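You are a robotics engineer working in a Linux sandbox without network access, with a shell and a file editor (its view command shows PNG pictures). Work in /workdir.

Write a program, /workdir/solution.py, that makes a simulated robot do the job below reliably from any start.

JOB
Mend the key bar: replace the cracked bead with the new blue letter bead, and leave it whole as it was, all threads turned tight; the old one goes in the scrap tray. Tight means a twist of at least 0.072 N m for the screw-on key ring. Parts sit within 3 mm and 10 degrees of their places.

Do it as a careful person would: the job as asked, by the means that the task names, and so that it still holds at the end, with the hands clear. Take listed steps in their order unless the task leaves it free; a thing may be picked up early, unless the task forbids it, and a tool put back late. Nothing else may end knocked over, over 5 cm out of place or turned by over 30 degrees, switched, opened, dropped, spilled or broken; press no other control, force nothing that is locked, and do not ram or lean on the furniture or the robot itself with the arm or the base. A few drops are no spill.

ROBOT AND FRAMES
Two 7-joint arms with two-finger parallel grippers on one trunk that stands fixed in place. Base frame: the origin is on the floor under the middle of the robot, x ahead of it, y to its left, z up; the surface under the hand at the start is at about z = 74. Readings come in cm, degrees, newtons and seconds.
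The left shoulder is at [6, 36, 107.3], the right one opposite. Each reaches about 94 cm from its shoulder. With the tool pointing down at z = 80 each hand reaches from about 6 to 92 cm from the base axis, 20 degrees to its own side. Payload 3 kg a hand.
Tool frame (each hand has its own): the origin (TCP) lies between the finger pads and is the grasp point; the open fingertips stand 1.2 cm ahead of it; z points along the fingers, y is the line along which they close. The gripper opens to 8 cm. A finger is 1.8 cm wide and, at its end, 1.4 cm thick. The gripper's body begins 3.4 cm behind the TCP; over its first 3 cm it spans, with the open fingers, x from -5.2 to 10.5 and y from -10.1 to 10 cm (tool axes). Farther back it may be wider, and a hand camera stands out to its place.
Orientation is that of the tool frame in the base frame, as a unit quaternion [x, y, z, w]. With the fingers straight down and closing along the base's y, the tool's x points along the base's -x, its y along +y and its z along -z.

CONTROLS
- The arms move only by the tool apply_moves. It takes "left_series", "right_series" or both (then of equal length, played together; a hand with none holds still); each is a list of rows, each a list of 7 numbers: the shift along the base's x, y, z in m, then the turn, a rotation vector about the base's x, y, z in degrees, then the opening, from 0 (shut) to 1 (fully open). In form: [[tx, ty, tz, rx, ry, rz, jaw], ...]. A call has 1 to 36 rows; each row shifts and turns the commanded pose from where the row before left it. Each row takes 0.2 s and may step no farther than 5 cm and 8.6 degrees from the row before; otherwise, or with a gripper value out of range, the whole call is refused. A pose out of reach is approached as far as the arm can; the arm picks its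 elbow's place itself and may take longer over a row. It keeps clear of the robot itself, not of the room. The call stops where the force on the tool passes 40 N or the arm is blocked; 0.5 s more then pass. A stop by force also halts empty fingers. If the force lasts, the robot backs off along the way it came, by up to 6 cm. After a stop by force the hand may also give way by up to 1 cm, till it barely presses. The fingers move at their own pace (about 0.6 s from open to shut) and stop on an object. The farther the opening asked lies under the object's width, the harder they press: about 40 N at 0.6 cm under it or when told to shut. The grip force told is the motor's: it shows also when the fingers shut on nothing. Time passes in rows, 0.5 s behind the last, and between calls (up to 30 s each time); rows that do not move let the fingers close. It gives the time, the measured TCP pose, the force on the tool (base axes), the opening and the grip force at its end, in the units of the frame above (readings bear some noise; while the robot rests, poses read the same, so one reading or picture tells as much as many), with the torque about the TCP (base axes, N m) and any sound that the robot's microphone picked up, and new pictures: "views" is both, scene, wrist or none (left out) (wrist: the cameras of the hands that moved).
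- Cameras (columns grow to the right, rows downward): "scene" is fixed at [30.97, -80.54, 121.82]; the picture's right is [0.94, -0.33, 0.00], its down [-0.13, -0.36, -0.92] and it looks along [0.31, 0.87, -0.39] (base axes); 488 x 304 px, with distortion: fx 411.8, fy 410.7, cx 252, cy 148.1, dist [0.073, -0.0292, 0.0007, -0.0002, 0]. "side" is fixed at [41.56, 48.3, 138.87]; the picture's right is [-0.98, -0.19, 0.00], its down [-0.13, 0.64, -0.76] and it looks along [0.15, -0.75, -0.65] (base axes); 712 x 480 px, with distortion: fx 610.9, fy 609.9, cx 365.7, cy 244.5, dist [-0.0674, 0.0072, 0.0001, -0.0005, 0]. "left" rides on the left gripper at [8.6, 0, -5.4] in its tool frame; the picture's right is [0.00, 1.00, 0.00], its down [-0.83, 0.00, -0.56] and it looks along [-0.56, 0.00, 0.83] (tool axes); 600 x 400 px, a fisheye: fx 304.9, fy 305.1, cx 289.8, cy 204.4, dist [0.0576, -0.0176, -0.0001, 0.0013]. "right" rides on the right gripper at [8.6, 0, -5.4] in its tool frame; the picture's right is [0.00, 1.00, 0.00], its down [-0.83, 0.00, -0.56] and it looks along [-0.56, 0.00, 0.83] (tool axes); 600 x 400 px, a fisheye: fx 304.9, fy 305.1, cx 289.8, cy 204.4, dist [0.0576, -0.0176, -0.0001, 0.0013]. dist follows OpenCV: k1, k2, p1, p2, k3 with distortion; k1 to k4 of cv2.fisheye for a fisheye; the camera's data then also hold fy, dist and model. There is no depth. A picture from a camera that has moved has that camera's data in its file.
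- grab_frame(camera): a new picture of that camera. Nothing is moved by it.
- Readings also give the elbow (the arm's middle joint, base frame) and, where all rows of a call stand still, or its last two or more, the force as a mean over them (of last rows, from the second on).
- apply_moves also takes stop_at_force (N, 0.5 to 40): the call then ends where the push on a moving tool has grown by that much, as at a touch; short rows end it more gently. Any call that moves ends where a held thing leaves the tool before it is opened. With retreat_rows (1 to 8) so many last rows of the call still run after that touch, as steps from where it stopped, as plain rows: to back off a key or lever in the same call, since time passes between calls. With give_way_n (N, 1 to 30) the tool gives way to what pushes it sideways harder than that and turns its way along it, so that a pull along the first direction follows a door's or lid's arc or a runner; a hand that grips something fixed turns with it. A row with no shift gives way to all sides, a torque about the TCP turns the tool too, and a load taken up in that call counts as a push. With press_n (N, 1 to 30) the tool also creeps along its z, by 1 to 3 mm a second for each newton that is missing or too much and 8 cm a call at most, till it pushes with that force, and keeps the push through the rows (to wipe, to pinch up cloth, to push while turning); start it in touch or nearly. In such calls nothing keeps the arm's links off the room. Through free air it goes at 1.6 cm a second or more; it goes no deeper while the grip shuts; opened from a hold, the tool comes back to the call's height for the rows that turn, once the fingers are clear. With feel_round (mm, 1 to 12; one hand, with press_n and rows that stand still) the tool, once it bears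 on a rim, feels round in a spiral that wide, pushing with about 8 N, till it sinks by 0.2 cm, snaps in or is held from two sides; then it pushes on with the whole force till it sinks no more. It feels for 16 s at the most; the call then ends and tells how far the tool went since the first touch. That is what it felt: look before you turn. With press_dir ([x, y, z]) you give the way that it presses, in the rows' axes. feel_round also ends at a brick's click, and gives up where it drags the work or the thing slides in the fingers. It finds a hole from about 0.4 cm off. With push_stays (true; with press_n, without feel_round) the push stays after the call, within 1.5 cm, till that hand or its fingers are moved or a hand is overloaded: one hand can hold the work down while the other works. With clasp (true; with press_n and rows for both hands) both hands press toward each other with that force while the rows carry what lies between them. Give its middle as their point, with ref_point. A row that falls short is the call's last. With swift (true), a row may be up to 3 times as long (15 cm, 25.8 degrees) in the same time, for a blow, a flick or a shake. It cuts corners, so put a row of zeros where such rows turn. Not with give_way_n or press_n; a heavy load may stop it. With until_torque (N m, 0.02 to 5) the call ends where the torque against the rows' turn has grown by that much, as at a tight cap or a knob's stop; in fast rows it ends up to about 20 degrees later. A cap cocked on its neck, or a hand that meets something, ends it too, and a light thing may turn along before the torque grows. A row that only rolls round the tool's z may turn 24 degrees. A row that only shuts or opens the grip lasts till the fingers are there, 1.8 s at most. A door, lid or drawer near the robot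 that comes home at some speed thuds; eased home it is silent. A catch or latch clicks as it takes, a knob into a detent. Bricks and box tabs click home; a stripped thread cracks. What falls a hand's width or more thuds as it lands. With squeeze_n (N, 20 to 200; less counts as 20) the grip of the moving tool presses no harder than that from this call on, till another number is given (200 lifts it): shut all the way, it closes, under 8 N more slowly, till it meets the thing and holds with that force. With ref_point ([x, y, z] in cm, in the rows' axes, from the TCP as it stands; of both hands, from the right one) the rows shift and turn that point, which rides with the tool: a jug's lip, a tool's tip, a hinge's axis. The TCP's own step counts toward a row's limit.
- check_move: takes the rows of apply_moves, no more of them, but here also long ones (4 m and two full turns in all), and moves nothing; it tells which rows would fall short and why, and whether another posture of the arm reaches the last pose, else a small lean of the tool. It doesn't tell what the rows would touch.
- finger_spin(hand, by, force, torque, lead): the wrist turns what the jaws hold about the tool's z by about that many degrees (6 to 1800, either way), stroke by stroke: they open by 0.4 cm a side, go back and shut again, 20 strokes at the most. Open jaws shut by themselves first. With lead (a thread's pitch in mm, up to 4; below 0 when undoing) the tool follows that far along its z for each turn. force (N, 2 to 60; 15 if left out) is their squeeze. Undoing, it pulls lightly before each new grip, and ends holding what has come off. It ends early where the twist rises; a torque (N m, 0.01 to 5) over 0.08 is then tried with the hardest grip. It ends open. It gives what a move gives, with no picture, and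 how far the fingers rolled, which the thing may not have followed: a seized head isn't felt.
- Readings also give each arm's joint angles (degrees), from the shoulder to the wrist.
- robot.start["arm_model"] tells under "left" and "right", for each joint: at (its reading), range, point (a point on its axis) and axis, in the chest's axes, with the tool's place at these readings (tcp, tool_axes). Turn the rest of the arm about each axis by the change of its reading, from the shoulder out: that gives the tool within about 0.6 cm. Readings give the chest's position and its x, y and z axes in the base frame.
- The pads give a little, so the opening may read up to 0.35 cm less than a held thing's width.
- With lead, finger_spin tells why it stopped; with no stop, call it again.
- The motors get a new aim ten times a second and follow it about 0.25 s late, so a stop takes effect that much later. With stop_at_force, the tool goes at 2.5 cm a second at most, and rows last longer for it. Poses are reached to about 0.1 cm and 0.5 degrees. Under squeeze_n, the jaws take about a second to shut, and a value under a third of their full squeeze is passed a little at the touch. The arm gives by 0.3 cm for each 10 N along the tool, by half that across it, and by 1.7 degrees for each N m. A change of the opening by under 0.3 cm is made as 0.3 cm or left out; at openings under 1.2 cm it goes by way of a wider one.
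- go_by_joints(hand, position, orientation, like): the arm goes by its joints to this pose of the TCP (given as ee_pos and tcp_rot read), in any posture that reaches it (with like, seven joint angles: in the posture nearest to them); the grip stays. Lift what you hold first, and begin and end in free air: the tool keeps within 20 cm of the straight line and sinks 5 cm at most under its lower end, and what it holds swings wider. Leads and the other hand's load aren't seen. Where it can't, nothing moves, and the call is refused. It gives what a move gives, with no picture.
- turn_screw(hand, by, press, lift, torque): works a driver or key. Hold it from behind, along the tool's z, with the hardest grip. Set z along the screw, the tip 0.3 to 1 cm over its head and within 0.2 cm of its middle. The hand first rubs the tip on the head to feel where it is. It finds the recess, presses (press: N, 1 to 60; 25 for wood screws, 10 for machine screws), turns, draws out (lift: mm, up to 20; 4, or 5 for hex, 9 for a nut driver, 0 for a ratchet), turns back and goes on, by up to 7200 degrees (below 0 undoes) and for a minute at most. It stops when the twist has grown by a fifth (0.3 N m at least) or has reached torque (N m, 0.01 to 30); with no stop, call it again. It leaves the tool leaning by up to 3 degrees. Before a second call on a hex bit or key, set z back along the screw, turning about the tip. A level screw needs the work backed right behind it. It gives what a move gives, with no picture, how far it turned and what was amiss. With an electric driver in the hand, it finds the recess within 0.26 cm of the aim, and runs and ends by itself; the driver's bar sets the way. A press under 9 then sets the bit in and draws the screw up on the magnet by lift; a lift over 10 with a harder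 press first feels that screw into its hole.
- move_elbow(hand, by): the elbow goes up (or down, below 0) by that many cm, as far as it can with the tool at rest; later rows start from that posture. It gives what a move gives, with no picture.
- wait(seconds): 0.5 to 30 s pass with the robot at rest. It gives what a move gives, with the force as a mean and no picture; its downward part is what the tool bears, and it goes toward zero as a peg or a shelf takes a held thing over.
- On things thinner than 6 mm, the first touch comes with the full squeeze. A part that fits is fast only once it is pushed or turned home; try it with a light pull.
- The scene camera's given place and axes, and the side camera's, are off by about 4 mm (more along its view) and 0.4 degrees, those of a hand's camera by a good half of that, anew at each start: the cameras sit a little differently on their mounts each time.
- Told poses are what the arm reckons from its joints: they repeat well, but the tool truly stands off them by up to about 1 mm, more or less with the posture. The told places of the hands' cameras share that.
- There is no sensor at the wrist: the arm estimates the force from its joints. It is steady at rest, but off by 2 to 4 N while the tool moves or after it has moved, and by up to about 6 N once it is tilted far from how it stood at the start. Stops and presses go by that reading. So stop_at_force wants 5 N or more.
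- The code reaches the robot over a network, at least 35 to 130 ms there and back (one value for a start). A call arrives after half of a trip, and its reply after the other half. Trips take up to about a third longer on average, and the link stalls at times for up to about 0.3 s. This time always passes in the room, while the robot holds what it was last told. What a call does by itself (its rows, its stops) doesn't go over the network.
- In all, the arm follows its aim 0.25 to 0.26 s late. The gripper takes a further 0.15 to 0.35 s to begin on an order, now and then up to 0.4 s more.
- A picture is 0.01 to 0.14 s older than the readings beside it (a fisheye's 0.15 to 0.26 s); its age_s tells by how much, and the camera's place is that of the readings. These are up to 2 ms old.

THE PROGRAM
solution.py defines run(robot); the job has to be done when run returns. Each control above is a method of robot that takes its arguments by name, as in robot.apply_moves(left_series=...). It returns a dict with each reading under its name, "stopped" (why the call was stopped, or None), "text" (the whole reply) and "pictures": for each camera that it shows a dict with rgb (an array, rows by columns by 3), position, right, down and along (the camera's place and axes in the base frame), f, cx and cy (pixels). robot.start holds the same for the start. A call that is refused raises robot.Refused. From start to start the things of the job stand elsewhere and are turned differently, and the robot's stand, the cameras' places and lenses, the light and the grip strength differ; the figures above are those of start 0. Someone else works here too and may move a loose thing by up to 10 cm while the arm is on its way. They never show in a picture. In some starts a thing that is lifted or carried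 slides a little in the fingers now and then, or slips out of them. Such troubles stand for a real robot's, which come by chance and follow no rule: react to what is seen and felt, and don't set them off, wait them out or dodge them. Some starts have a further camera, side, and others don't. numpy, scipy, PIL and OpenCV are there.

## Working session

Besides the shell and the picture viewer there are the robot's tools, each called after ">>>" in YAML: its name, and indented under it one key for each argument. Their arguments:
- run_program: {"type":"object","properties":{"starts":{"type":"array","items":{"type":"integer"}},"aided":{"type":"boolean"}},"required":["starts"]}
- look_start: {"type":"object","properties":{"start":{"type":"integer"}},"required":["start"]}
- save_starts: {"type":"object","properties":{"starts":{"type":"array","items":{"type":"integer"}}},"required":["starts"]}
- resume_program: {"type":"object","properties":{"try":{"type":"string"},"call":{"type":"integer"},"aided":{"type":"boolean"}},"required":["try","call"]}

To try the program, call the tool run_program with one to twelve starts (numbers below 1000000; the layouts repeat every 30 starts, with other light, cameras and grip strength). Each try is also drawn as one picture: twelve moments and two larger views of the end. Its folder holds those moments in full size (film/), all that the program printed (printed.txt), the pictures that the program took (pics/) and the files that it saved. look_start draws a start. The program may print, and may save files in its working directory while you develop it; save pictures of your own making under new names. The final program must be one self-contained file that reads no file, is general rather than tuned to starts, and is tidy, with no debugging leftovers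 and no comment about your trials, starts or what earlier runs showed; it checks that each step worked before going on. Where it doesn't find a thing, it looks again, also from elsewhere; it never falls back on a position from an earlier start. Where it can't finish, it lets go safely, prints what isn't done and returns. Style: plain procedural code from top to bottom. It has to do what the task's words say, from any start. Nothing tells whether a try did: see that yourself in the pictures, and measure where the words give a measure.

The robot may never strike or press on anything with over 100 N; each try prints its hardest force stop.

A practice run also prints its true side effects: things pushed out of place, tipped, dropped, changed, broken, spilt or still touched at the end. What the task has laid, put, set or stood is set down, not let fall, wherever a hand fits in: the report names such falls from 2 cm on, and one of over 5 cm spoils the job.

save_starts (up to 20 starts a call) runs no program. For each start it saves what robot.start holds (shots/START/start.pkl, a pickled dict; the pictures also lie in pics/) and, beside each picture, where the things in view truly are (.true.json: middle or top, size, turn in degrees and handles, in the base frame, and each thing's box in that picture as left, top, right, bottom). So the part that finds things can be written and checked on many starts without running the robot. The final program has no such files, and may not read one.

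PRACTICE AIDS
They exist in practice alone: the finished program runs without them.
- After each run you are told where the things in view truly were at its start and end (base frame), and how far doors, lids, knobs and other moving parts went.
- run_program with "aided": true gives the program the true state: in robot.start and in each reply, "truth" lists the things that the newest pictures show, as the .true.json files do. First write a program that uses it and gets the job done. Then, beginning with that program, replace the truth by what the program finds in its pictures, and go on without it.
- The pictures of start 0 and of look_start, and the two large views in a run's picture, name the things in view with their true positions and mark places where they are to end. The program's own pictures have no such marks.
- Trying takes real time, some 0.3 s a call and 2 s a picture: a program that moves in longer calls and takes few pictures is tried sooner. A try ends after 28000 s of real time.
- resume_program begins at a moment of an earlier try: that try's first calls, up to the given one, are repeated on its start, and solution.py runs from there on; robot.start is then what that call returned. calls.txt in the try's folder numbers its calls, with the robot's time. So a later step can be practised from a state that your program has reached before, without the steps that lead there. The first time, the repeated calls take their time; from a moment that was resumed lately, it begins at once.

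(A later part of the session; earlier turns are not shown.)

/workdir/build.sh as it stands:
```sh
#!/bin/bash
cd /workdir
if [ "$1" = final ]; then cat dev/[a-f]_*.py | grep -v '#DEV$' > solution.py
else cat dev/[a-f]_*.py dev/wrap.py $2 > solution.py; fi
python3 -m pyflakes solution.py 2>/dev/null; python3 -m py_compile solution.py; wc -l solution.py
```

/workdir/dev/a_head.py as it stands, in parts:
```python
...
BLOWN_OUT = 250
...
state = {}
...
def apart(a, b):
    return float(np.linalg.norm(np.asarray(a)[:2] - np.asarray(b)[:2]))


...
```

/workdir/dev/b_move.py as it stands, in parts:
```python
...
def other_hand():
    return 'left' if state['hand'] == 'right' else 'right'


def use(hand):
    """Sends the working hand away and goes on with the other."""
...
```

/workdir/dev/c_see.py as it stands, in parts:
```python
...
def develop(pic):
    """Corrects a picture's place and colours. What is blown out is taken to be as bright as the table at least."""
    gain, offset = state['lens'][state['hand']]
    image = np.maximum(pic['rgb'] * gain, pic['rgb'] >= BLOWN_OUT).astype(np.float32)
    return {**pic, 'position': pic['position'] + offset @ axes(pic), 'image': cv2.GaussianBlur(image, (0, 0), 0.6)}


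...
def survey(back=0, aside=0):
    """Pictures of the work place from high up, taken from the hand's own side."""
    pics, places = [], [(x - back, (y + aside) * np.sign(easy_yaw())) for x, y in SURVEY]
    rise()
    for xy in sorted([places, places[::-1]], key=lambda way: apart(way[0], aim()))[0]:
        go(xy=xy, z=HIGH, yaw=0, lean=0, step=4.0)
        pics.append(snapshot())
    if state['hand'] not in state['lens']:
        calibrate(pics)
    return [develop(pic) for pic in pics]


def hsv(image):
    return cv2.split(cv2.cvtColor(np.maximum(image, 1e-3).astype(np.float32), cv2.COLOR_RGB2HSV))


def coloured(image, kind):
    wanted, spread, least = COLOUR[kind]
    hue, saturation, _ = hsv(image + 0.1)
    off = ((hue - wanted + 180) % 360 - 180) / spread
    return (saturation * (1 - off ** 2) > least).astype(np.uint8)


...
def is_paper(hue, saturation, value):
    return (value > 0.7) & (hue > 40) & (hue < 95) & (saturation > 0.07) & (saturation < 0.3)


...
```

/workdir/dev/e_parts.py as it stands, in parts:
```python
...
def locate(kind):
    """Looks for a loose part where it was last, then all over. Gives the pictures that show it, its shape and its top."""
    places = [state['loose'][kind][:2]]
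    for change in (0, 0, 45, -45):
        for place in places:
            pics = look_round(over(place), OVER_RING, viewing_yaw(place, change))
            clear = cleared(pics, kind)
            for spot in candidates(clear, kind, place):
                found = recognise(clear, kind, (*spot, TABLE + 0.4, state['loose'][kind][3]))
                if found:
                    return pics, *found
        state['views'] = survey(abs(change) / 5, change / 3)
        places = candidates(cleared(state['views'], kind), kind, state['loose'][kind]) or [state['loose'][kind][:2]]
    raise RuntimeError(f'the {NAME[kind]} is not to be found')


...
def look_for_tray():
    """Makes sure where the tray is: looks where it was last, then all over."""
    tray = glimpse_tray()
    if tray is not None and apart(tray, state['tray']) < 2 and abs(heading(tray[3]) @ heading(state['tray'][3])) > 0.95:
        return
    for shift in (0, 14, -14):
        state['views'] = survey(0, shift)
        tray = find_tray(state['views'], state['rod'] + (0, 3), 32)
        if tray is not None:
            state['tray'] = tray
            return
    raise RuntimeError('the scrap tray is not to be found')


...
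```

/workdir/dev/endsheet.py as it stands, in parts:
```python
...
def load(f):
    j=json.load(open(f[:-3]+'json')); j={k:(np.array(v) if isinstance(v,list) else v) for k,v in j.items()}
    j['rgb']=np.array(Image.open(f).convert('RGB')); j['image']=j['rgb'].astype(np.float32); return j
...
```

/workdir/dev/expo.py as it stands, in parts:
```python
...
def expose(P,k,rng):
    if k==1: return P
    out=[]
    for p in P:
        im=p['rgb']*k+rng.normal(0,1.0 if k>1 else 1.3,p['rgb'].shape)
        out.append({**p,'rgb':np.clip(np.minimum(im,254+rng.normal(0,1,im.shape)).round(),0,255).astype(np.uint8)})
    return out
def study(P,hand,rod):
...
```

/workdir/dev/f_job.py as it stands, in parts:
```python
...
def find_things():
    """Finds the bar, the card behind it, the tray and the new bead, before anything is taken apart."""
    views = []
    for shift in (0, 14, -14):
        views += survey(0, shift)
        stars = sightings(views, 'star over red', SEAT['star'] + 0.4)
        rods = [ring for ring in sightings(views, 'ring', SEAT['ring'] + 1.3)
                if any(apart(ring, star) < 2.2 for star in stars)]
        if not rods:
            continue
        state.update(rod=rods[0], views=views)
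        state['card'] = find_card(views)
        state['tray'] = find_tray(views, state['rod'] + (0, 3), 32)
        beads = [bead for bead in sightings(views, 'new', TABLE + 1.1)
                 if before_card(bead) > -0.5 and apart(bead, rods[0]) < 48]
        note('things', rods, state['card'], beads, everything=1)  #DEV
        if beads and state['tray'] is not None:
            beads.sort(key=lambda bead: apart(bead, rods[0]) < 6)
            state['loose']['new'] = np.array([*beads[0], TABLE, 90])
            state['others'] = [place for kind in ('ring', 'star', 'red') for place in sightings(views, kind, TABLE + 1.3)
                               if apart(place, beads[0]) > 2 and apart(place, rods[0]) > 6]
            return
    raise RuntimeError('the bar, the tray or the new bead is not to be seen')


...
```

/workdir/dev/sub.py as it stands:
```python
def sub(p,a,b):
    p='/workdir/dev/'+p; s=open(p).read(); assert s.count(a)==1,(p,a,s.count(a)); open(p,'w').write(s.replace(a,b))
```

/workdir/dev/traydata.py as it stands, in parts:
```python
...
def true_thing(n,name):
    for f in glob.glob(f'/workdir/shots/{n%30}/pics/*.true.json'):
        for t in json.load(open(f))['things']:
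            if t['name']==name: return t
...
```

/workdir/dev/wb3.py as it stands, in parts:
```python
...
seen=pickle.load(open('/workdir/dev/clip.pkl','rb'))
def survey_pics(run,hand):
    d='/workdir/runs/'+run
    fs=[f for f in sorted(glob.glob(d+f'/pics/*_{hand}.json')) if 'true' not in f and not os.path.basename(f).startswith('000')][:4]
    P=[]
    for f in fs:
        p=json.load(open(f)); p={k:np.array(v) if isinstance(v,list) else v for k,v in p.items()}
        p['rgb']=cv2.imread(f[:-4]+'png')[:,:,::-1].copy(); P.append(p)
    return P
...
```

```bash
cd /workdir/dev; cat > /tmp/ed.py <<'E'
exec(open('/workdir/dev/sub.py').read())
sub('c_see.py', """    return (value > 0.7) & (hue > 40) & (hue < 95) & (saturation > 0.07) & (saturation < 0.3)
""", """    return (value > 0.7) & (hue > 40) & (hue < np.where(value > 1.1, 135, 95)) & (saturation > 0.07) & (saturation < 0.3)
""")
sub('c_see.py', """    return [develop(pic) for pic in pics]

""", """    return [develop(pic) for pic in pics]


def overview(back=0, aside=0):
    \"\"\"A survey by this hand, or by the other one where the table is too bright for this hand's camera.\"\"\"
    hand, pics = state['hand'], survey(back, aside)
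    if 1 / state['lens'][hand][0].min() > BLOWN_OUT - 5:
        use(other_hand())
        pics = survey(back, aside)
        use(hand)
    return pics

""")
sub('e_parts.py', "state['views'] = survey(abs(change) / 5, change / 3)", "state['views'] = overview(abs(change) / 5, change / 3)")
sub('e_parts.py', "state['views'] = survey(0, shift)", "state['views'] = overview(0, shift)")
sub('f_job.py', "views += survey(0, shift)", "views += overview(0, shift)")
E
python3 /tmp/ed.py; cat > expo3.py <<'E'
import sys; part=int(sys.argv[1]); sys.argv=['x']
exec(open('/workdir/dev/expo.py').read())
rng=np.random.default_rng(0)
new_paper=is_paper
def old_paper(hue, saturation, value): return (value > 0.7) & (hue > 40) & (hue < 95) & (saturation > 0.07) & (saturation < 0.3)
for n,hand in list(seen)[part::2]:
    P=survey_pics(seen[n,hand][0],hand); b=true_thing(n,'bead bar') or true_thing(n,'star bead') or true_thing(n,'screw-on key ring')
    if not b: continue
    rod=np.array(b['centre'][:2]); is_paper=old_paper; base=study(P,hand,rod); is_paper=new_paper; o=''
    for level in (1,225,244):
        r=study(expose(P,level*base['gain'].min() if level>1 else 1,rng),hand,rod)
        ok=abs(r['card']-base['card'])<.7 and r['tray'] is not None and r['card']<50
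        o+=' .' if ok else f" c{r['card']:.1f}"+'-T'*(r['tray'] is None)
    if o!=' . . .': print(n,hand,(1/base['gain']).round(),round(base['card'],1),o,flush=True)
print('done')
E
python3 expo3.py 0 & python3 expo3.py 1; wait
```

```text
127 right [178. 159. 169.] 18.9  . . c60.0
311 right [176. 153. 166.] 20.2  . . c60.0
426 left [261. 266. 319.] 60.0  c60.0 c60.0-T c60.0-T
done
done
```

```bash
cd /workdir; python3 - <<'E'
import json,glob,pickle
seen=pickle.load(open('dev/clip.pkl','rb'))
L={}
for n,level in {400:270,401:270,402:270,403:240,404:290,409:270,405:52,406:52,407:52,408:45,413:52}.items():
    p=json.load(open(glob.glob(f'runs/06*_start{n}/pics/000_right.json')[0]))['position']
    L[round(p[0],1),round(p[1],1)]=round(float(level/seen[n,'right'][1][1]),2)
open('dev/x_expo.py','w').write(f'''
EXPO = {L}
_snap = snapshot
_rng = np.random.default_rng(0)
def snapshot():
    pic = _snap()
    p = state['robot'].start['pictures']['right']['position']
    k = [v for q, v in EXPO.items() if apart(q, p) < .2]
    if not k or state['hand'] != 'right': return pic
    im = pic['rgb'] * k[0] + _rng.normal(0, 1.2, pic['rgb'].shape)
    return {{**pic, 'rgb': np.clip(np.minimum(im, 254 + _rng.normal(0, 1, im.shape)).round(), 0, 255).astype(np.uint8)}}
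''')
print(L)
E
./build.sh dev dev/x_expo.py
```

```text
{(48.3, -23.3): 1.45, (48.5, -29.1): 1.66, (45.2, -38.5): 1.51, (56.0, -22.1): 1.49, (45.0, -21.1): 1.67, (43.1, -20.6): 2.03, (43.4, -42.9): 0.31, (51.3, -23.3): 0.36, (48.8, -38.5): 0.3, (47.9, -17.9): 0.24, (29.3, -35.5): 0.3}
1535 solution.py
```

>>> run_program:
  starts: [426,400,401,402,403,404,409,405,406,407,408,413]
  aided: true

```text
start 426: the program ran to its end; ended at 758 s after 551 calls; force stops 0; side effects: none; picture: runs/069_start426/film.png
truly, at the start (base frame, cm): bead bar middle [78.5, -6.5, 81.0], turned -90.0 degrees; flower bead middle [78.5, -6.5, 77.6], turned -90.0 degrees; letter bead middle [78.5, -6.5, 78.8], turned -90.0 degrees; letter bead middle [78.5, -6.5, 80.2], turned -90.0 degrees; letter bead middle [78.5, -6.5, 81.6], turned -90.0 degrees; letter bead middle [90.8, -15.8, 74.7], turned -104.0 degrees; letter bead middle [78.5, -6.5, 84.4], turned -90.0 degrees; star bead middle [78.6, -6.5, 85.5], turned -90.0 degrees; screw-on key ring middle [78.5, -6.6, 88.0], turned -90.0 degrees; cracked bead middle [78.5, -6.5, 83.0], turned -90.0 degrees; scrap tray top [85.3, -1.1, 74.4], turned 98.0 degrees
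truly, at the end (base frame, cm): bead bar middle [78.5, -6.6, 81.0], turned -91.0 degrees; flower bead middle [78.5, -6.5, 77.6], turned -91.0 degrees; letter bead middle [78.5, -6.5, 78.8], turned -91.0 degrees; letter bead middle [78.5, -6.5, 80.2], turned -91.0 degrees; letter bead middle [78.6, -6.5, 81.6], turned -91.0 degrees; letter bead middle [78.5, -6.6, 83.0], turned 1.0 degrees; letter bead middle [78.6, -6.5, 84.4], turned -90.0 degrees; star bead middle [78.7, -6.5, 85.5], turned -88.0 degrees; screw-on key ring middle [78.5, -6.6, 88.0], turned -90.0 degrees; cracked bead middle [85.4, 0.4, 75.1], turned 130.0 degrees; scrap tray top [85.3, -1.1, 74.4], turned 98.0 degrees; capsule cup middle [65.5, -44.0, 75.3], turned -90.0 degrees; capsule cup middle [64.5, -52.5, 75.3], turned -90.0 degrees
The key bar is mended.

start 400: the program ran to its end; ended at 767 s after 580 calls; force stops 0; side effects: none; picture: runs/069_start400/film.png
truly, at the start (base frame, cm): bead bar middle [63.5, -6.5, 81.0], turned -90.0 degrees; flower bead middle [63.5, -6.5, 77.6], turned -90.0 degrees; letter bead middle [63.5, -6.5, 78.8], turned -90.0 degrees; letter bead middle [63.5, -6.5, 80.2], turned -90.0 degrees; letter bead middle [63.5, -6.5, 81.6], turned -90.0 degrees; letter bead middle [58.5, -12.2, 74.7], turned -167.0 degrees; letter bead middle [63.5, -6.5, 84.4], turned -90.0 degrees; star bead middle [63.6, -6.5, 85.5], turned -90.0 degrees; screw-on key ring middle [63.5, -6.6, 88.0], turned -90.0 degrees; cracked bead middle [63.5, -6.5, 83.0], turned -90.0 degrees; scrap tray top [61.5, 13.5, 74.4], turned -90.0 degrees; scrap tray middle [61.5, 13.5, 75.1], turned -90.0 degrees; spare bead middle [60.5, -19.6, 75.6], turned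 -89.0 degrees; spare bead middle [60.5, -28.8, 75.6], turned -86.0 degrees; felt bead board middle [60.5, -26.5, 74.5], turned -90.0 degrees; capsule cup middle [60.0, -44.0, 75.3], turned -90.0 degrees
truly, at the end (base frame, cm): flower bead middle [63.5, -6.5, 77.6], turned -88.0 degrees; letter bead middle [63.5, -6.5, 78.8], turned -88.0 degrees; letter bead middle [63.5, -6.5, 80.2], turned -88.0 degrees; letter bead middle [63.5, -6.5, 81.6], turned -88.0 degrees; letter bead middle [63.5, -6.5, 83.0], turned -89.0 degrees; letter bead middle [63.5, -6.5, 84.4], turned -89.0 degrees; star bead middle [63.5, -6.5, 85.5], turned -91.0 degrees; screw-on key ring middle [63.5, -6.6, 88.0], turned -93.0 degrees; cracked bead middle [62.8, 11.8, 75.1], turned -8.0 degrees; scrap tray top [61.5, 13.5, 74.4], turned -90.0 degrees; capsule cup middle [50.5, -44.0, 75.3], turned -90.0 degrees; capsule cup middle [49.5, -52.5, 75.3], turned -90.0 degrees; spare bead middle [60.5, -28.8, 75.6], turned -86.0 degrees; capsule cup middle [60.0, -44.0, 75.3], turned -90.0 degrees; felt bead board middle [60.5, -26.5, 74.5], turned -90.0 degrees; capsule cup middle [59.0, -52.5, 75.3], turned -90.0 degrees
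The key bar is mended.

start 401: the program ran to its end; ended at 770 s after 527 calls; force stops 0; side effects: none; picture: runs/069_start401/film.png
truly, at the start (base frame, cm): flower bead middle [73.5, -6.5, 77.6], turned -90.0 degrees; letter bead middle [73.5, -6.5, 78.8], turned -90.0 degrees; letter bead middle [73.5, -6.5, 80.2], turned -90.0 degrees; letter bead middle [73.5, -6.5, 81.6], turned -90.0 degrees; letter bead middle [87.1, -0.7, 74.7], turned -139.0 degrees; letter bead middle [73.5, -6.5, 84.4], turned -90.0 degrees; star bead middle [73.6, -6.5, 85.5], turned -90.0 degrees; screw-on key ring middle [73.5, -6.6, 88.0], turned -90.0 degrees; cracked bead middle [73.5, -6.5, 83.0], turned -90.0 degrees; scrap tray top [71.5, 13.5, 74.4], turned -90.0 degrees; spare bead middle [70.5, -28.8, 75.6], turned -86.0 degrees; felt bead board middle [70.5, -26.5, 74.5], turned -90.0 degrees; capsule cup middle [60.5, -44.0, 75.3], turned -90.0 degrees; spare bead middle [70.5, -19.6, 75.6], turned -89.0 degrees; capsule cup middle [70.0, -44.0, 75.3], turned -90.0 degrees; capsule cup middle [59.5, -52.5, 75.3], turned -90.0 degrees
truly, at the end (base frame, cm): bead bar middle [73.5, -6.5, 81.0], turned -90.0 degrees; flower bead middle [73.5, -6.5, 77.6], turned -90.0 degrees; letter bead middle [73.5, -6.5, 78.8], turned -90.0 degrees; letter bead middle [73.5, -6.5, 80.2], turned -90.0 degrees; letter bead middle [73.5, -6.5, 81.6], turned -90.0 degrees; letter bead middle [73.5, -6.4, 83.0], turned 0.0 degrees; letter bead middle [73.5, -6.5, 84.4], turned -89.0 degrees; star bead middle [73.7, -6.5, 85.5], turned -91.0 degrees; screw-on key ring middle [73.5, -6.5, 88.0], turned -98.0 degrees; cracked bead middle [71.3, 13.8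, 75.1], turned 180.0 degrees; scrap tray top [71.5, 13.5, 74.4], turned -90.0 degrees; capsule cup middle [60.5, -44.0, 75.3], turned -90.0 degrees; capsule cup middle [59.5, -52.5, 75.3], turned -90.0 degrees
The key bar is mended.

start 402: the program ran to its end; ended at 701 s after 479 calls; force stops 0; side effects: none; picture: runs/069_start402/film.png
truly, at the start (base frame, cm): bead bar middle [63.5, -16.5, 81.0], turned -90.0 degrees; flower bead middle [63.5, -16.5, 77.6], turned -90.0 degrees; letter bead middle [63.5, -16.5, 78.8], turned -90.0 degrees; letter bead middle [63.5, -16.5, 80.2], turned -90.0 degrees; letter bead middle [63.5, -16.5, 81.6], turned -90.0 degrees; letter bead middle [71.6, -17.7, 74.7], turned 71.0 degrees; letter bead middle [63.5, -16.5, 84.4], turned -90.0 degrees; star bead middle [63.6, -16.5, 85.5], turned -90.0 degrees; screw-on key ring middle [63.5, -16.6, 88.0], turned -90.0 degrees; cracked bead middle [63.5, -16.5, 83.0], turned -90.0 degrees; scrap tray top [61.5, 3.5, 74.4], turned -90.0 degrees; spare bead middle [60.5, -38.8, 75.6], turned -86.0 degrees; spare bead middle [60.5, -29.6, 75.6], turned -89.0 degrees; felt bead board middle [60.5, -36.5, 74.5], turned -90.0 degrees; capsule cup middle [50.5, -54.0, 75.3], turned -90.0 degrees; capsule cup middle [60.0, -54.0, 75.3], turned -90.0 degrees
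truly, at the end (base frame, cm): bead bar middle [63.5, -16.5, 81.0], turned -90.0 degrees; flower bead middle [63.5, -16.6, 77.6], turned -90.0 degrees; letter bead middle [63.5, -16.6, 78.8], turned -90.0 degrees; letter bead middle [63.5, -16.6, 80.2], turned -90.0 degrees; letter bead middle [63.5, -16.6, 81.6], turned -90.0 degrees; letter bead middle [63.5, -16.6, 83.0], turned 0.0 degrees; letter bead middle [63.5, -16.6, 84.4], turned -90.0 degrees; star bead middle [63.6, -16.6, 85.5], turned -92.0 degrees; screw-on key ring middle [63.5, -16.6, 88.0], turned -93.0 degrees; cracked bead middle [61.2, 3.5, 75.1], turned 179.0 degrees; scrap tray top [61.5, 3.5, 74.4], turned -90.0 degrees; spare bead middle [60.5, -38.8, 75.6], turned -86.0 degrees; spare bead middle [60.5, -29.6, 75.6], turned -89.0 degrees; felt bead board middle [60.5, -36.5, 74.5], turned -90.0 degrees; capsule cup middle [50.5, -54.0, 75.3], turned -90.0 degrees; capsule cup middle [60.0, -54.0, 75.3], turned -90.0 degrees
The key bar is mended.

start 403: the program ran to its end; ended at 703 s after 482 calls; force stops 0; side effects: none; picture: runs/069_start403/film.png
truly, at the start (base frame, cm): bead bar middle [73.5, -1.5, 81.0], turned -90.0 degrees; flower bead middle [73.5, -1.5, 77.6], turned -90.0 degrees; letter bead middle [73.5, -1.5, 78.8], turned -90.0 degrees; letter bead middle [73.5, -1.5, 80.2], turned -90.0 degrees; letter bead middle [73.5, -1.5, 81.6], turned -90.0 degrees; letter bead middle [64.6, -8.2, 74.7], turned 110.0 degrees; letter bead middle [73.5, -1.5, 84.4], turned -90.0 degrees; star bead middle [73.6, -1.5, 85.5], turned -90.0 degrees; screw-on key ring middle [73.5, -1.6, 88.0], turned -90.0 degrees; cracked bead middle [73.5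, -1.5, 83.0], turned -90.0 degrees; scrap tray top [71.5, 18.5, 74.4], turned -90.0 degrees; spare bead middle [70.5, -23.8, 75.6], turned -86.0 degrees; spare bead middle [70.5, -14.6, 75.6], turned -89.0 degrees; felt bead board middle [70.5, -21.5, 74.5], turned -90.0 degrees; scrap tray middle [71.5, 18.5, 75.1], turned -90.0 degrees; capsule cup middle [60.5, -39.0, 75.3], turned -90.0 degrees
truly, at the end (base frame, cm): bead bar middle [73.5, -1.5, 81.0], turned -90.0 degrees; flower bead middle [73.5, -1.5, 77.6], turned -90.0 degrees; letter bead middle [73.5, -1.5, 78.8], turned -90.0 degrees; letter bead middle [73.5, -1.5, 80.2], turned -90.0 degrees; letter bead middle [73.5, -1.5, 81.6], turned -90.0 degrees; letter bead middle [73.6, -1.6, 83.0], turned -180.0 degrees; letter bead middle [73.5, -1.6, 84.4], turned -90.0 degrees; star bead middle [73.6, -1.6, 85.5], turned -90.0 degrees; screw-on key ring middle [73.5, -1.6, 88.0], turned -90.0 degrees; cracked bead middle [71.6, 18.7, 75.1], turned -149.0 degrees; scrap tray top [71.5, 18.5, 74.4], turned -90.0 degrees; capsule cup middle [60.5, -39.0, 75.3], turned -90.0 degrees; capsule cup middle [59.5, -47.5, 75.3], turned -90.0 degrees; capsule cup middle [70.0, -39.0, 75.3], turned -90.0 degrees
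The key bar is mended.

start 404: the program ran to its end; ended at 815 s after 625 calls; force stops 0; side effects: none; picture: runs/069_start404/film.png
truly, at the start (base frame, cm): bead bar middle [73.5, -1.5, 81.0], turned -90.0 degrees; flower bead middle [73.5, -1.5, 77.6], turned -90.0 degrees; letter bead middle [73.5, -1.5, 78.8], turned -90.0 degrees; letter bead middle [73.5, -1.5, 80.2], turned -90.0 degrees; letter bead middle [73.5, -1.5, 81.6], turned -90.0 degrees; letter bead middle [83.3, 3.5, 74.7], turned -137.0 degrees; letter bead middle [73.5, -1.5, 84.4], turned -90.0 degrees; star bead middle [73.6, -1.5, 85.5], turned -90.0 degrees; screw-on key ring middle [73.5, -1.6, 88.0], turned -90.0 degrees; cracked bead middle [73.5, -1.5, 83.0], turned -90.0 degrees; scrap tray top [71.5, 18.5, 74.4], turned -90.0 degrees; scrap tray middle [71.5, 18.5, 75.1], turned -90.0 degrees; spare bead middle [70.5, -23.8, 75.6], turned -86.0 degrees; spare bead middle [70.5, -14.6, 75.6], turned -89.0 degrees; felt bead board middle [70.5, -21.5, 74.5], turned -90.0 degrees; capsule cup middle [60.5, -39.0, 75.3], turned -90.0 degrees
truly, at the end (base frame, cm): bead bar middle [73.5, -1.5, 81.0], turned -91.0 degrees; flower bead middle [73.5, -1.6, 77.6], turned -90.0 degrees; letter bead middle [73.5, -1.6, 78.8], turned -90.0 degrees; letter bead middle [73.5, -1.6, 80.2], turned -90.0 degrees; letter bead middle [73.5, -1.6, 81.6], turned -90.0 degrees; letter bead middle [73.5, -1.6, 83.0], turned -90.0 degrees; letter bead middle [73.5, -1.6, 84.4], turned -90.0 degrees; star bead middle [73.7, -1.6, 85.5], turned -90.0 degrees; screw-on key ring middle [73.5, -1.6, 88.0], turned -97.0 degrees; cracked bead middle [71.3, 18.3,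 75.1], turned -165.0 degrees; scrap tray top [71.5, 18.5, 74.4], turned -90.0 degrees; capsule cup middle [60.5, -39.0, 75.3], turned -90.0 degrees; capsule cup middle [59.5, -47.5, 75.3], turned -90.0 degrees; capsule cup middle [70.0, -39.0, 75.3], turned -90.0 degrees
The key bar is mended.

start 409: the program ran to its end; ended at 773 s after 588 calls; force stops 0; side effects: none; picture: runs/069_start409/film.png
truly, at the start (base frame, cm): flower bead middle [63.5, -6.5, 77.6], turned -90.0 degrees; letter bead middle [63.5, -6.5, 78.8], turned -90.0 degrees; letter bead middle [63.5, -6.5, 80.2], turned -90.0 degrees; letter bead middle [63.5, -6.5, 81.6], turned -90.0 degrees; letter bead middle [50.4, -34.0, 75.6], turned 150.0 degrees; letter bead middle [63.5, -6.5, 84.4], turned -90.0 degrees; star bead middle [63.6, -6.5, 85.5], turned -90.0 degrees; screw-on key ring middle [63.5, -6.6, 88.0], turned -90.0 degrees; cracked bead middle [63.5, -6.5, 83.0], turned -90.0 degrees; scrap tray top [61.5, 13.5, 74.4], turned -90.0 degrees; spare bead middle [51.9, -21.1, 75.6], turned -93.0 degrees; spare bead middle [51.3, -30.3, 75.6], turned -90.0 degrees; felt bead board middle [51.5, -28.0, 74.5], turned -94.0 degrees; capsule cup middle [50.5, -44.0, 75.3], turned -90.0 degrees; scrap tray middle [61.5, 13.5, 75.1], turned -90.0 degrees; capsule cup middle [60.0, -44.0, 75.3], turned -90.0 degrees
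truly, at the end (base frame, cm): flower bead middle [63.5, -6.5, 77.6], turned -90.0 degrees; letter bead middle [63.5, -6.5, 78.8], turned -90.0 degrees; letter bead middle [63.5, -6.5, 80.2], turned -90.0 degrees; letter bead middle [63.5, -6.5, 81.6], turned -90.0 degrees; letter bead middle [63.5, -6.5, 83.0], turned 180.0 degrees; letter bead middle [63.5, -6.5, 84.4], turned -90.0 degrees; star bead middle [63.6, -6.5, 85.5], turned -89.0 degrees; screw-on key ring middle [63.5, -6.6, 88.0], turned -89.0 degrees; cracked bead middle [61.6, 13.3, 75.1], turned -180.0 degrees; scrap tray top [61.5, 13.5, 74.4], turned -90.0 degrees; spare bead middle [51.3, -30.3, 75.6], turned -90.0 degrees; capsule cup middle [50.5, -44.0, 75.3], turned -90.0 degrees; felt bead board middle [51.5, -28.0, 74.5], turned -94.0 degrees; spare bead middle [51.9, -21.1, 75.6], turned -93.0 degrees; capsule cup middle [49.5, -52.5, 75.3], turned -90.0 degrees; capsule cup middle [60.0, -44.0, 75.3], turned -90.0 degrees
The key bar is mended.

start 405: the program ran to its end; ended at 682 s after 503 calls; force stops 0; side effects: none; picture: runs/069_start405/film.png
truly, at the start (base frame, cm): bead bar middle [63.5, -16.5, 81.0], turned -90.0 degrees; flower bead middle [63.5, -16.5, 77.6], turned -90.0 degrees; letter bead middle [63.5, -16.5, 78.8], turned -90.0 degrees; letter bead middle [63.5, -16.5, 80.2], turned -90.0 degrees; letter bead middle [63.5, -16.5, 81.6], turned -90.0 degrees; letter bead middle [59.7, -30.9, 75.6], turned -159.0 degrees; letter bead middle [63.5, -16.5, 84.4], turned -90.0 degrees; star bead middle [63.6, -16.5, 85.5], turned -90.0 degrees; screw-on key ring middle [63.5, -16.6, 88.0], turned -90.0 degrees; cracked bead middle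 [63.5, -16.5, 83.0], turned -90.0 degrees; scrap tray top [61.5, 3.5, 74.4], turned -90.0 degrees; scrap tray middle [61.5, 3.5, 75.1], turned -90.0 degrees; spare bead middle [56.7, -42.3, 75.6], turned -86.0 degrees; felt bead board middle [56.7, -40.0, 74.5], turned -90.0 degrees; spare bead middle [56.8, -33.1, 75.6], turned -89.0 degrees; capsule cup middle [50.5, -54.0, 75.3], turned -90.0 degrees
truly, at the end (base frame, cm): bead bar middle [63.5, -16.5, 81.0], turned -91.0 degrees; flower bead middle [63.5, -16.5, 77.6], turned -87.0 degrees; letter bead middle [63.5, -16.5, 78.8], turned -87.0 degrees; letter bead middle [63.5, -16.5, 80.2], turned -87.0 degrees; letter bead middle [63.5, -16.5, 81.6], turned -87.0 degrees; letter bead middle [63.5, -16.5, 83.0], turned -90.0 degrees; letter bead middle [63.5, -16.5, 84.4], turned -90.0 degrees; star bead middle [63.7, -16.5, 85.5], turned -89.0 degrees; screw-on key ring middle [63.5, -16.5, 88.0], turned -92.0 degrees; cracked bead middle [61.3, 3.5, 75.1], turned 180.0 degrees; scrap tray top [61.5, 3.5, 74.4], turned -90.0 degrees; spare bead middle [56.8, -33.1, 75.6], turned -89.0 degrees; spare bead middle [56.7, -42.3, 75.6], turned -86.0 degrees; felt bead board middle [56.7, -40.0, 74.5], turned -90.0 degrees; capsule cup middle [50.5, -54.0, 75.3], turned -90.0 degrees; capsule cup middle [60.0, -54.0, 75.3], turned -90.0 degrees
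The key bar is mended.

start 406: the program ran to its end; ended at 749 s after 542 calls; force stops 0; side effects: none; picture: runs/069_start406/film.png
truly, at the start (base frame, cm): bead bar middle [68.5, -6.5, 81.0], turned -90.0 degrees; flower bead middle [68.5, -6.5, 77.6], turned -90.0 degrees; letter bead middle [68.5, -6.5, 78.8], turned -90.0 degrees; letter bead middle [68.5, -6.5, 80.2], turned -90.0 degrees; letter bead middle [68.5, -6.5, 81.6], turned -90.0 degrees; letter bead middle [73.7, -4.0, 74.7], turned 67.0 degrees; letter bead middle [68.5, -6.5, 84.4], turned -90.0 degrees; star bead middle [68.6, -6.5, 85.5], turned -90.0 degrees; screw-on key ring middle [68.5, -6.6, 88.0], turned -90.0 degrees; cracked bead middle [68.5, -6.5, 83.0], turned -90.0 degrees; scrap tray top [66.5, 13.5, 74.4], turned -90.0 degrees; spare bead middle [65.5, -19.6, 75.6], turned -89.0 degrees; spare bead middle [65.5, -28.8, 75.6], turned -86.0 degrees; felt bead board middle [65.5, -26.5, 74.5], turned -90.0 degrees; capsule cup middle [55.5, -44.0, 75.3], turned -90.0 degrees; capsule cup middle [65.0, -44.0, 75.3], turned -90.0 degrees
truly, at the end (base frame, cm): bead bar middle [68.5, -6.5, 81.0], turned -90.0 degrees; flower bead middle [68.5, -6.5, 77.6], turned -90.0 degrees; letter bead middle [68.5, -6.5, 78.8], turned -90.0 degrees; letter bead middle [68.5, -6.5, 80.2], turned -90.0 degrees; letter bead middle [68.5, -6.5, 81.6], turned -90.0 degrees; letter bead middle [68.5, -6.5, 83.0], turned 0.0 degrees; letter bead middle [68.5, -6.5, 84.4], turned -90.0 degrees; star bead middle [68.6, -6.5, 85.5], turned -88.0 degrees; screw-on key ring middle [68.5, -6.6, 88.0], turned -93.0 degrees; cracked bead middle [66.3, 13.6, 75.1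], turned -180.0 degrees; scrap tray top [66.5, 13.5, 74.4], turned -90.0 degrees; capsule cup middle [55.5, -44.0, 75.3], turned -90.0 degrees; capsule cup middle [54.5, -52.5, 75.3], turned -90.0 degrees; spare bead middle [65.5, -28.8, 75.6], turned -86.0 degrees; capsule cup middle [65.0, -44.0, 75.3], turned -90.0 degrees; felt bead board middle [65.5, -26.5, 74.5], turned -90.0 degrees
The key bar is mended.

start 407: the program ran to its end; ended at 698 s after 517 calls; force stops 0; side effects: none; picture: runs/069_start407/film.png
truly, at the start (base frame, cm): flower bead middle [58.5, -11.5, 77.6], turned -90.0 degrees; letter bead middle [58.5, -11.5, 78.8], turned -90.0 degrees; letter bead middle [58.5, -11.5, 80.2], turned -90.0 degrees; letter bead middle [58.5, -11.5, 81.6], turned -90.0 degrees; letter bead middle [58.1, -18.6, 74.7], turned 171.0 degrees; letter bead middle [58.5, -11.5, 84.4], turned -90.0 degrees; star bead middle [58.6, -11.5, 85.5], turned -90.0 degrees; screw-on key ring middle [58.5, -11.6, 88.0], turned -90.0 degrees; cracked bead middle [58.5, -11.5, 83.0], turned -90.0 degrees; scrap tray top [56.5, 8.5, 74.4], turned -90.0 degrees; scrap tray middle [56.5, 8.5, 75.1], turned -90.0 degrees; spare bead middle [55.5, -33.8, 75.6], turned -86.0 degrees; felt bead board middle [55.5, -31.5, 74.5], turned -90.0 degrees; capsule cup middle [55.0, -49.0, 75.3], turned -90.0 degrees; spare bead middle [55.5, -24.6, 75.6], turned -89.0 degrees; capsule cup middle [45.5, -49.0, 75.3], turned -90.0 degrees
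truly, at the end (base frame, cm): flower bead middle [58.5, -11.5, 77.6], turned -90.0 degrees; letter bead middle [58.5, -11.5, 78.8], turned -90.0 degrees; letter bead middle [58.5, -11.5, 80.2], turned -90.0 degrees; letter bead middle [58.5, -11.5, 81.6], turned -90.0 degrees; letter bead middle [58.6, -11.5, 83.0], turned 90.0 degrees; letter bead middle [58.6, -11.5, 84.4], turned -90.0 degrees; star bead middle [58.7, -11.5, 85.5], turned -95.0 degrees; screw-on key ring middle [58.5, -11.5, 88.0], turned -89.0 degrees; cracked bead middle [56.2, 8.4, 75.1], turned 180.0 degrees; scrap tray top [56.5, 8.5, 74.4], turned -90.0 degrees; spare bead middle [55.5, -33.8, 75.6], turned -86.0 degrees; capsule cup middle [45.5, -49.0, 75.3], turned -90.0 degrees; felt bead board middle [55.5, -31.5, 74.5], turned -90.0 degrees; spare bead middle [55.5, -24.6, 75.6], turned -89.0 degrees; capsule cup middle [55.0, -49.0, 75.3], turned -90.0 degrees; capsule cup middle [44.5, -57.5, 75.3], turned -90.0 degrees
The key bar is mended.

start 408: the program ran to its end; ended at 650 s after 470 calls; force stops 0; side effects: none; picture: runs/069_start408/film.png
truly, at the start (base frame, cm): bead bar middle [73.5, -1.5, 81.0], turned -90.0 degrees; flower bead middle [73.5, -1.5, 77.6], turned -90.0 degrees; letter bead middle [73.5, -1.5, 78.8], turned -90.0 degrees; letter bead middle [73.5, -1.5, 80.2], turned -90.0 degrees; letter bead middle [73.5, -1.5, 81.6], turned -90.0 degrees; letter bead middle [63.5, -3.1, 74.7], turned -93.0 degrees; letter bead middle [73.5, -1.5, 84.4], turned -90.0 degrees; star bead middle [73.6, -1.5, 85.5], turned -90.0 degrees; screw-on key ring middle [73.5, -1.6, 88.0], turned -90.0 degrees; cracked bead middle [73.5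, -1.5, 83.0], turned -90.0 degrees; scrap tray top [71.5, 18.5, 74.4], turned -90.0 degrees; spare bead middle [70.5, -14.6, 75.6], turned -89.0 degrees; spare bead middle [70.5, -23.8, 75.6], turned -86.0 degrees; felt bead board middle [70.5, -21.5, 74.5], turned -90.0 degrees; capsule cup middle [60.5, -39.0, 75.3], turned -90.0 degrees; capsule cup middle [70.0, -39.0, 75.3], turned -90.0 degrees
truly, at the end (base frame, cm): bead bar middle [73.5, -1.5, 81.0], turned -91.0 degrees; flower bead middle [73.5, -1.5, 77.6], turned -91.0 degrees; letter bead middle [73.5, -1.5, 78.8], turned -91.0 degrees; letter bead middle [73.5, -1.5, 80.2], turned -91.0 degrees; letter bead middle [73.5, -1.5, 81.6], turned -91.0 degrees; letter bead middle [73.5, -1.5, 83.0], turned 0.0 degrees; letter bead middle [73.5, -1.5, 84.4], turned -91.0 degrees; star bead middle [73.6, -1.5, 85.5], turned -86.0 degrees; screw-on key ring middle [73.5, -1.6, 88.0], turned -92.0 degrees; cracked bead middle [71.7, 18.6, 75.1], turned -150.0 degrees; scrap tray top [71.5, 18.5, 74.4], turned -90.0 degrees; capsule cup middle [60.5, -39.0, 75.3], turned -90.0 degrees; capsule cup middle [59.5, -47.5, 75.3], turned -90.0 degrees; capsule cup middle [70.0, -39.0, 75.3], turned -90.0 degrees
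The key bar is mended.

start 413: the program ran to its end; ended at 658 s after 485 calls; force stops 0; side effects: none; picture: runs/069_start413/film.png
truly, at the start (base frame, cm): flower bead middle [63.5, -21.5, 77.6], turned -90.0 degrees; letter bead middle [63.5, -21.5, 78.8], turned -90.0 degrees; letter bead middle [63.5, -21.5, 80.2], turned -90.0 degrees; letter bead middle [63.5, -21.5, 81.6], turned -90.0 degrees; letter bead middle [57.8, -14.7, 74.7], turned 159.0 degrees; letter bead middle [63.5, -21.5, 84.4], turned -90.0 degrees; star bead middle [63.6, -21.5, 85.5], turned -90.0 degrees; screw-on key ring middle [63.5, -21.6, 88.0], turned -90.0 degrees; cracked bead middle [63.5, -21.5, 83.0], turned -90.0 degrees; scrap tray top [72.1, -22.9, 74.4], turned -172.0 degrees; spare bead middle [60.5, -34.6, 75.6], turned -89.0 degrees; spare bead middle [60.5, -43.8, 75.6], turned -86.0 degrees; felt bead board middle [60.5, -41.5, 74.5], turned -90.0 degrees; capsule cup middle [50.5, -59.0, 75.3], turned -90.0 degrees; scrap tray middle [72.1, -22.9, 75.1], turned -172.0 degrees; leaflet middle [92.9, -18.7, 87.3], turned -81.0 degrees
truly, at the end (base frame, cm): flower bead middle [63.5, -21.5, 77.6], turned -91.0 degrees; letter bead middle [63.5, -21.5, 78.8], turned -91.0 degrees; letter bead middle [63.5, -21.5, 80.2], turned -91.0 degrees; letter bead middle [63.5, -21.5, 81.6], turned -91.0 degrees; letter bead middle [63.6, -21.5, 83.0], turned -90.0 degrees; letter bead middle [63.6, -21.5, 84.4], turned -90.0 degrees; star bead middle [63.7, -21.5, 85.5], turned -91.0 degrees; screw-on key ring middle [63.5, -21.5, 88.0], turned -90.0 degrees; cracked bead middle [71.9, -22.9, 75.1], turned -160.0 degrees; scrap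 tray top [72.1, -22.9, 74.4], turned -172.0 degrees; spare bead middle [60.5, -34.6, 75.6], turned -89.0 degrees; spare bead middle [60.5, -43.8, 75.6], turned -86.0 degrees; felt bead board middle [60.5, -41.5, 74.5], turned -90.0 degrees; capsule cup middle [50.5, -59.0, 75.3], turned -90.0 degrees
The key bar is mended.
```

```bash
cd /workdir; N=8 python3 dig.py 069 2>&1 | cut -c1-170 | head -70; grep -h ' lens ' runs/069_start40[0458]/log.txt; ./build.sh final; cp solution.py final_candidate_3.py; md5sum solution.py; awk 'length>122' solution.py | wc -l; grep -n 'note(\|DEV' solution.py; diff final_candidate_2.py solution.py; for d in runs/068_start*; do echo -n "${d#*start}:$(grep -c ' wait' $d/calls.txt) "; done
```

```text
069_start400  off2160 spin12@125 spin13@100 pr90/1.38 END f-88 l-88 l-88 l-88 l-89 l-89 s-91 s-93 767s | The key bar is mended.
     [3s#2] === BY JOINTS [ 42. 36.02 109.97] [2.5, -35.1, -2.2, 147.8, -1.4, 67.3, 1.2]
     [32s#29] === BY JOINTS [ 41.99 36. 109.99] [2.1, -35.1, -1.8, 147.7, -1.1, 67.4, 1.0]
     [256s#211] STOP the held thing left the tool; the comma ['heard: thud'] [62.17, 4.84, 89.56] [1.8, 0.4, 0.4]
     [257s#213] LOST cracked [62.17 4.84 89.55] HELD [ 5.53 -6.74 -15.55] yaw-128.0 tilt0
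     [353s#288] STOP the held thing left the tool; the comm ['heard: thud'] [61.43, 13.23, 84.17] [-0.6, -1.3, -0.4]
     [354s#290] LOST cracked [61.43 13.22 84.17] HELD [ 1.37 -1.42 -9.77] yaw-8.0 tilt0
069_start401  off2160 spin12@122 spin13@109 pr89/1.37 END b-90 f-90 l-90 l-90 l-90 l0 l-89 s-91 s-98 770s | The key bar is mended.
     [298s#231] nochoice 2 30 4158
     [298s#234] nochoice 3 60 19278
     [316s#243] choice 0 5.2 [ 86.6 -0.08 75.75 -221.02 41. ] 3.0 [0. 0. 1.39] 0.0
     [360s#262] === BY JOINTS [ 42.08 36. 110.03] [-12.2, -35.5, 10.7, 147.4, 6.7, 67.9, -6.1]
069_start402  off2160 spin12@124 spin13@113 pr90/1.36 END b-90 f-90 l-90 l-90 l-90 l0 l-90 s-92 s-93 701s | The key bar is mended.
069_start403  off2160 spin12@119 spin13@105 pr89/1.36 END b-90 f-90 l-90 l-90 l-90 l-180 l-90 s-90 s-90 703s | The key bar is mended.
     [410s#324] SLID aim star 0 0 [ 0.05 -0.06 -1.23] yaw-87.0 tilt0 BAR 
069_start404  off2160 spin12@116 spin13@97 pr90/1.38 END b-91 f-90 l-90 l-90 l-90 l-90 l-90 s-90 s-97 815s | The key bar is mended.
     [279s#225] choice 0 6.5 [ 83.01 3.09 75.73 53.11 -28. ] 3.0 [0. 0. 1.17] 2.0
     [311s#249] nochoice 0 2.5 18
     [317s#260] choice 0 4.1 [ 62.4 14.01 75.59 5.97 -10. ] 3.0 [-0.5 0. 0.99] 1.0
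     [339s#279] nochoice 0 2.5 18
     [449s#388] fit star [61.64 -7.13 73.42 94.58] 3.0 ERR [ 0.04 -0.13 -0.58 0.58] tilt0
     [525s#458] nochoice 0 2.5 10
     [533s#470] choice 0 3.3 [ 65.55 8.83 75.62 103.83 0. ] 3.7 [0. 0. 0.75] 0.0
069_start405  off2160 spin12@122 spin13@103 pr89/1.39 ps80/2.3 pr100/1.39 END b-91 f-87 l-87 l-87 l-87 l-90 l-90 s-89 s-92 682s | The key bar is mended.
069_start406  off2160 spin12@123 spin13@101 pr86/1.38 END b-90 f-90 l-90 l-90 l-90 l0 l-90 s-88 s-93 748s | The key bar is mended.
     [275s#222] nochoice 0 7 20
069_start407  off2160 spin12@115 spin13@102 pr89/1.37 END f-90 l-90 l-90 l-90 l90 l-90 s-95 s-89 698s | The key bar is mended.
069_start408  off2160 spin12@122 spin13@101 pr88/1.38 END b-91 f-91 l-91 l-91 l-91 l0 l-91 s-86 s-92 650s | The key bar is mended.
069_start409  off2160 spin12@121 spin13@104 pr89/1.38 ps81/2.27 pr100/1.38 END f-90 l-90 l-90 l-90 l180 l-90 s-89 s-89 773s | The key bar is mended.
     [309s#255] nochoice 0 2.5 18
069_start413  off2160 spin12@125 spin13@115 pr88/1.38 END f-91 l-91 l-91 l-91 l-90 l-90 s-91 s-90 658s | The key bar is mended.
     [4s#2] === BY JOINTS [ 41.98 36.03 110.03] [-19.8, -36.9, 17.3, 147.6, 11.1, 68.4, -10.0]
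069_start426  off2160 spin12@119 spin13@109 pr90/1.39 END b-91 f-91 l-91 l-91 l-91 l1 l-90 s-88 s-90 758s | The key bar is mended.
     [234s#187] nochoice 0 30 15435
     [295s#236] choice 0 5.0 [ 84.74 1.14 76.01 -50. -30. ] 2.1 0.6
     [339s#266] choice 0 2.7 [ 90.51 -15.83 75.73 -1.79 -28. ] 3.0 [0. 0. 1.17] 0.1
10 #10 lens [290.1  278.2  340.92] [-0.14  0.11 -0.75]
21 #19 lens [149.26 151.16 191.31] [ 0.44 -0.01  0.08]
11 #9 lens [330.17 316.48 356.13] [-0.03 -0.24 -0.14]
22 #18 lens [158.92 160.08 185.47] [ 0.05  0.07 -0.11]
12 #9 lens [52.4  51.8  58.96] [ 0.01  0.12 -0.24]
9 #9 lens [48.46 44.72 48.36] [-0.2  -0.22 -0.11]
1421 solution.py
090be695268e64f1a8a519f257c13bab  solution.py
0
62a63,66
> 
> # The level from which a colour channel is blown out, and the table's colour over that of the fingers' grey links.
> BLOWN_OUT = 250
> TABLE_OVER_LINK = np.array([1.49, 1.4, 1.56])
410a415
>     """Corrects a picture's place and colours. What is blown out is taken to be as bright as the table at least."""
412,413c417,418
<     return {**pic, 'position': pic['position'] + offset @ axes(pic),
<             'image': cv2.GaussianBlur((pic['rgb'] * gain).astype(np.float32), (0, 0), 0.6)}
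---
>     image = np.maximum(pic['rgb'] * gain, pic['rgb'] >= BLOWN_OUT).astype(np.float32)
>     return {**pic, 'position': pic['position'] + offset @ axes(pic), 'image': cv2.GaussianBlur(image, (0, 0), 0.6)}
420,423c425,430
< def calibrate(pics):
<     """White balance from the table, the most purple large surface; the camera's true place from the finger pads."""
<     pixels = np.vstack([cv2.blur(pic['rgb'], (5, 5))[10:270:4, 100:500:4].reshape(-1, 3) for pic in pics]) + 1.0
<     pixels = pixels[pixels[:, 1] > 50]
---
> def table_colour(pics):
>     """The colour of the table, the most purple large surface. If that dazzles the camera, a finger's link tells it."""
>     pixels = np.vstack([cv2.blur(pic['rgb'] + 1.0, (5, 5))[10:270:4, 100:500:4].reshape(-1, 3) for pic in pics])
>     if np.percentile(pixels[:, 2], 60) > BLOWN_OUT:
>         return TABLE_OVER_LINK * np.mean([pic['rgb'][365:390, 85:125] for pic in pics], axis=(0, 1, 2))
>     pixels = pixels[pixels[:, 1] > 0.3 * np.median(pixels[:, 1])]
428,429c435,440
<     gain = 1 / (np.median(tint[table], axis=0) * np.median(pixels[table, 1]))
<     pic = pics[-1]
---
>     return np.median(tint[table], axis=0) * np.median(pixels[table, 1])
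> 
> 
> def calibrate(pics):
>     """Notes the camera's white balance, from the table, and its true place, from the finger pads."""
>     gain, pic = 1 / table_colour(pics), pics[-1]
455a467,476
> def overview(back=0, aside=0):
>     """A survey by this hand, or by the other one where the table is too bright for this hand's camera."""
>     hand, pics = state['hand'], survey(back, aside)
>     if 1 / state['lens'][hand][0].min() > BLOWN_OUT - 5:
>         use(other_hand())
>         pics = survey(back, aside)
>         use(hand)
>     return pics
> 
> 
602c623
<     return (value > 0.7) & (hue > 40) & (hue < 95) & (saturation > 0.07) & (saturation < 0.3)
---
>     return (value > 0.7) & (hue > 40) & (hue < np.where(value > 1.1, 135, 95)) & (saturation > 0.07) & (saturation < 0.3)
878c899
<         state['views'] = survey(abs(change) / 5, change / 3)
---
>         state['views'] = overview(abs(change) / 5, change / 3)
1018c1039
<         state['views'] = survey(0, shift)
---
>         state['views'] = overview(0, shift)
1069c1090
<         views += survey(0, shift)
---
>         views += overview(0, shift)
424:0 425:1 426:0 427:0 428:0 429:0 430:0 431:0 432:0 433:0 434:0 435:0 
```

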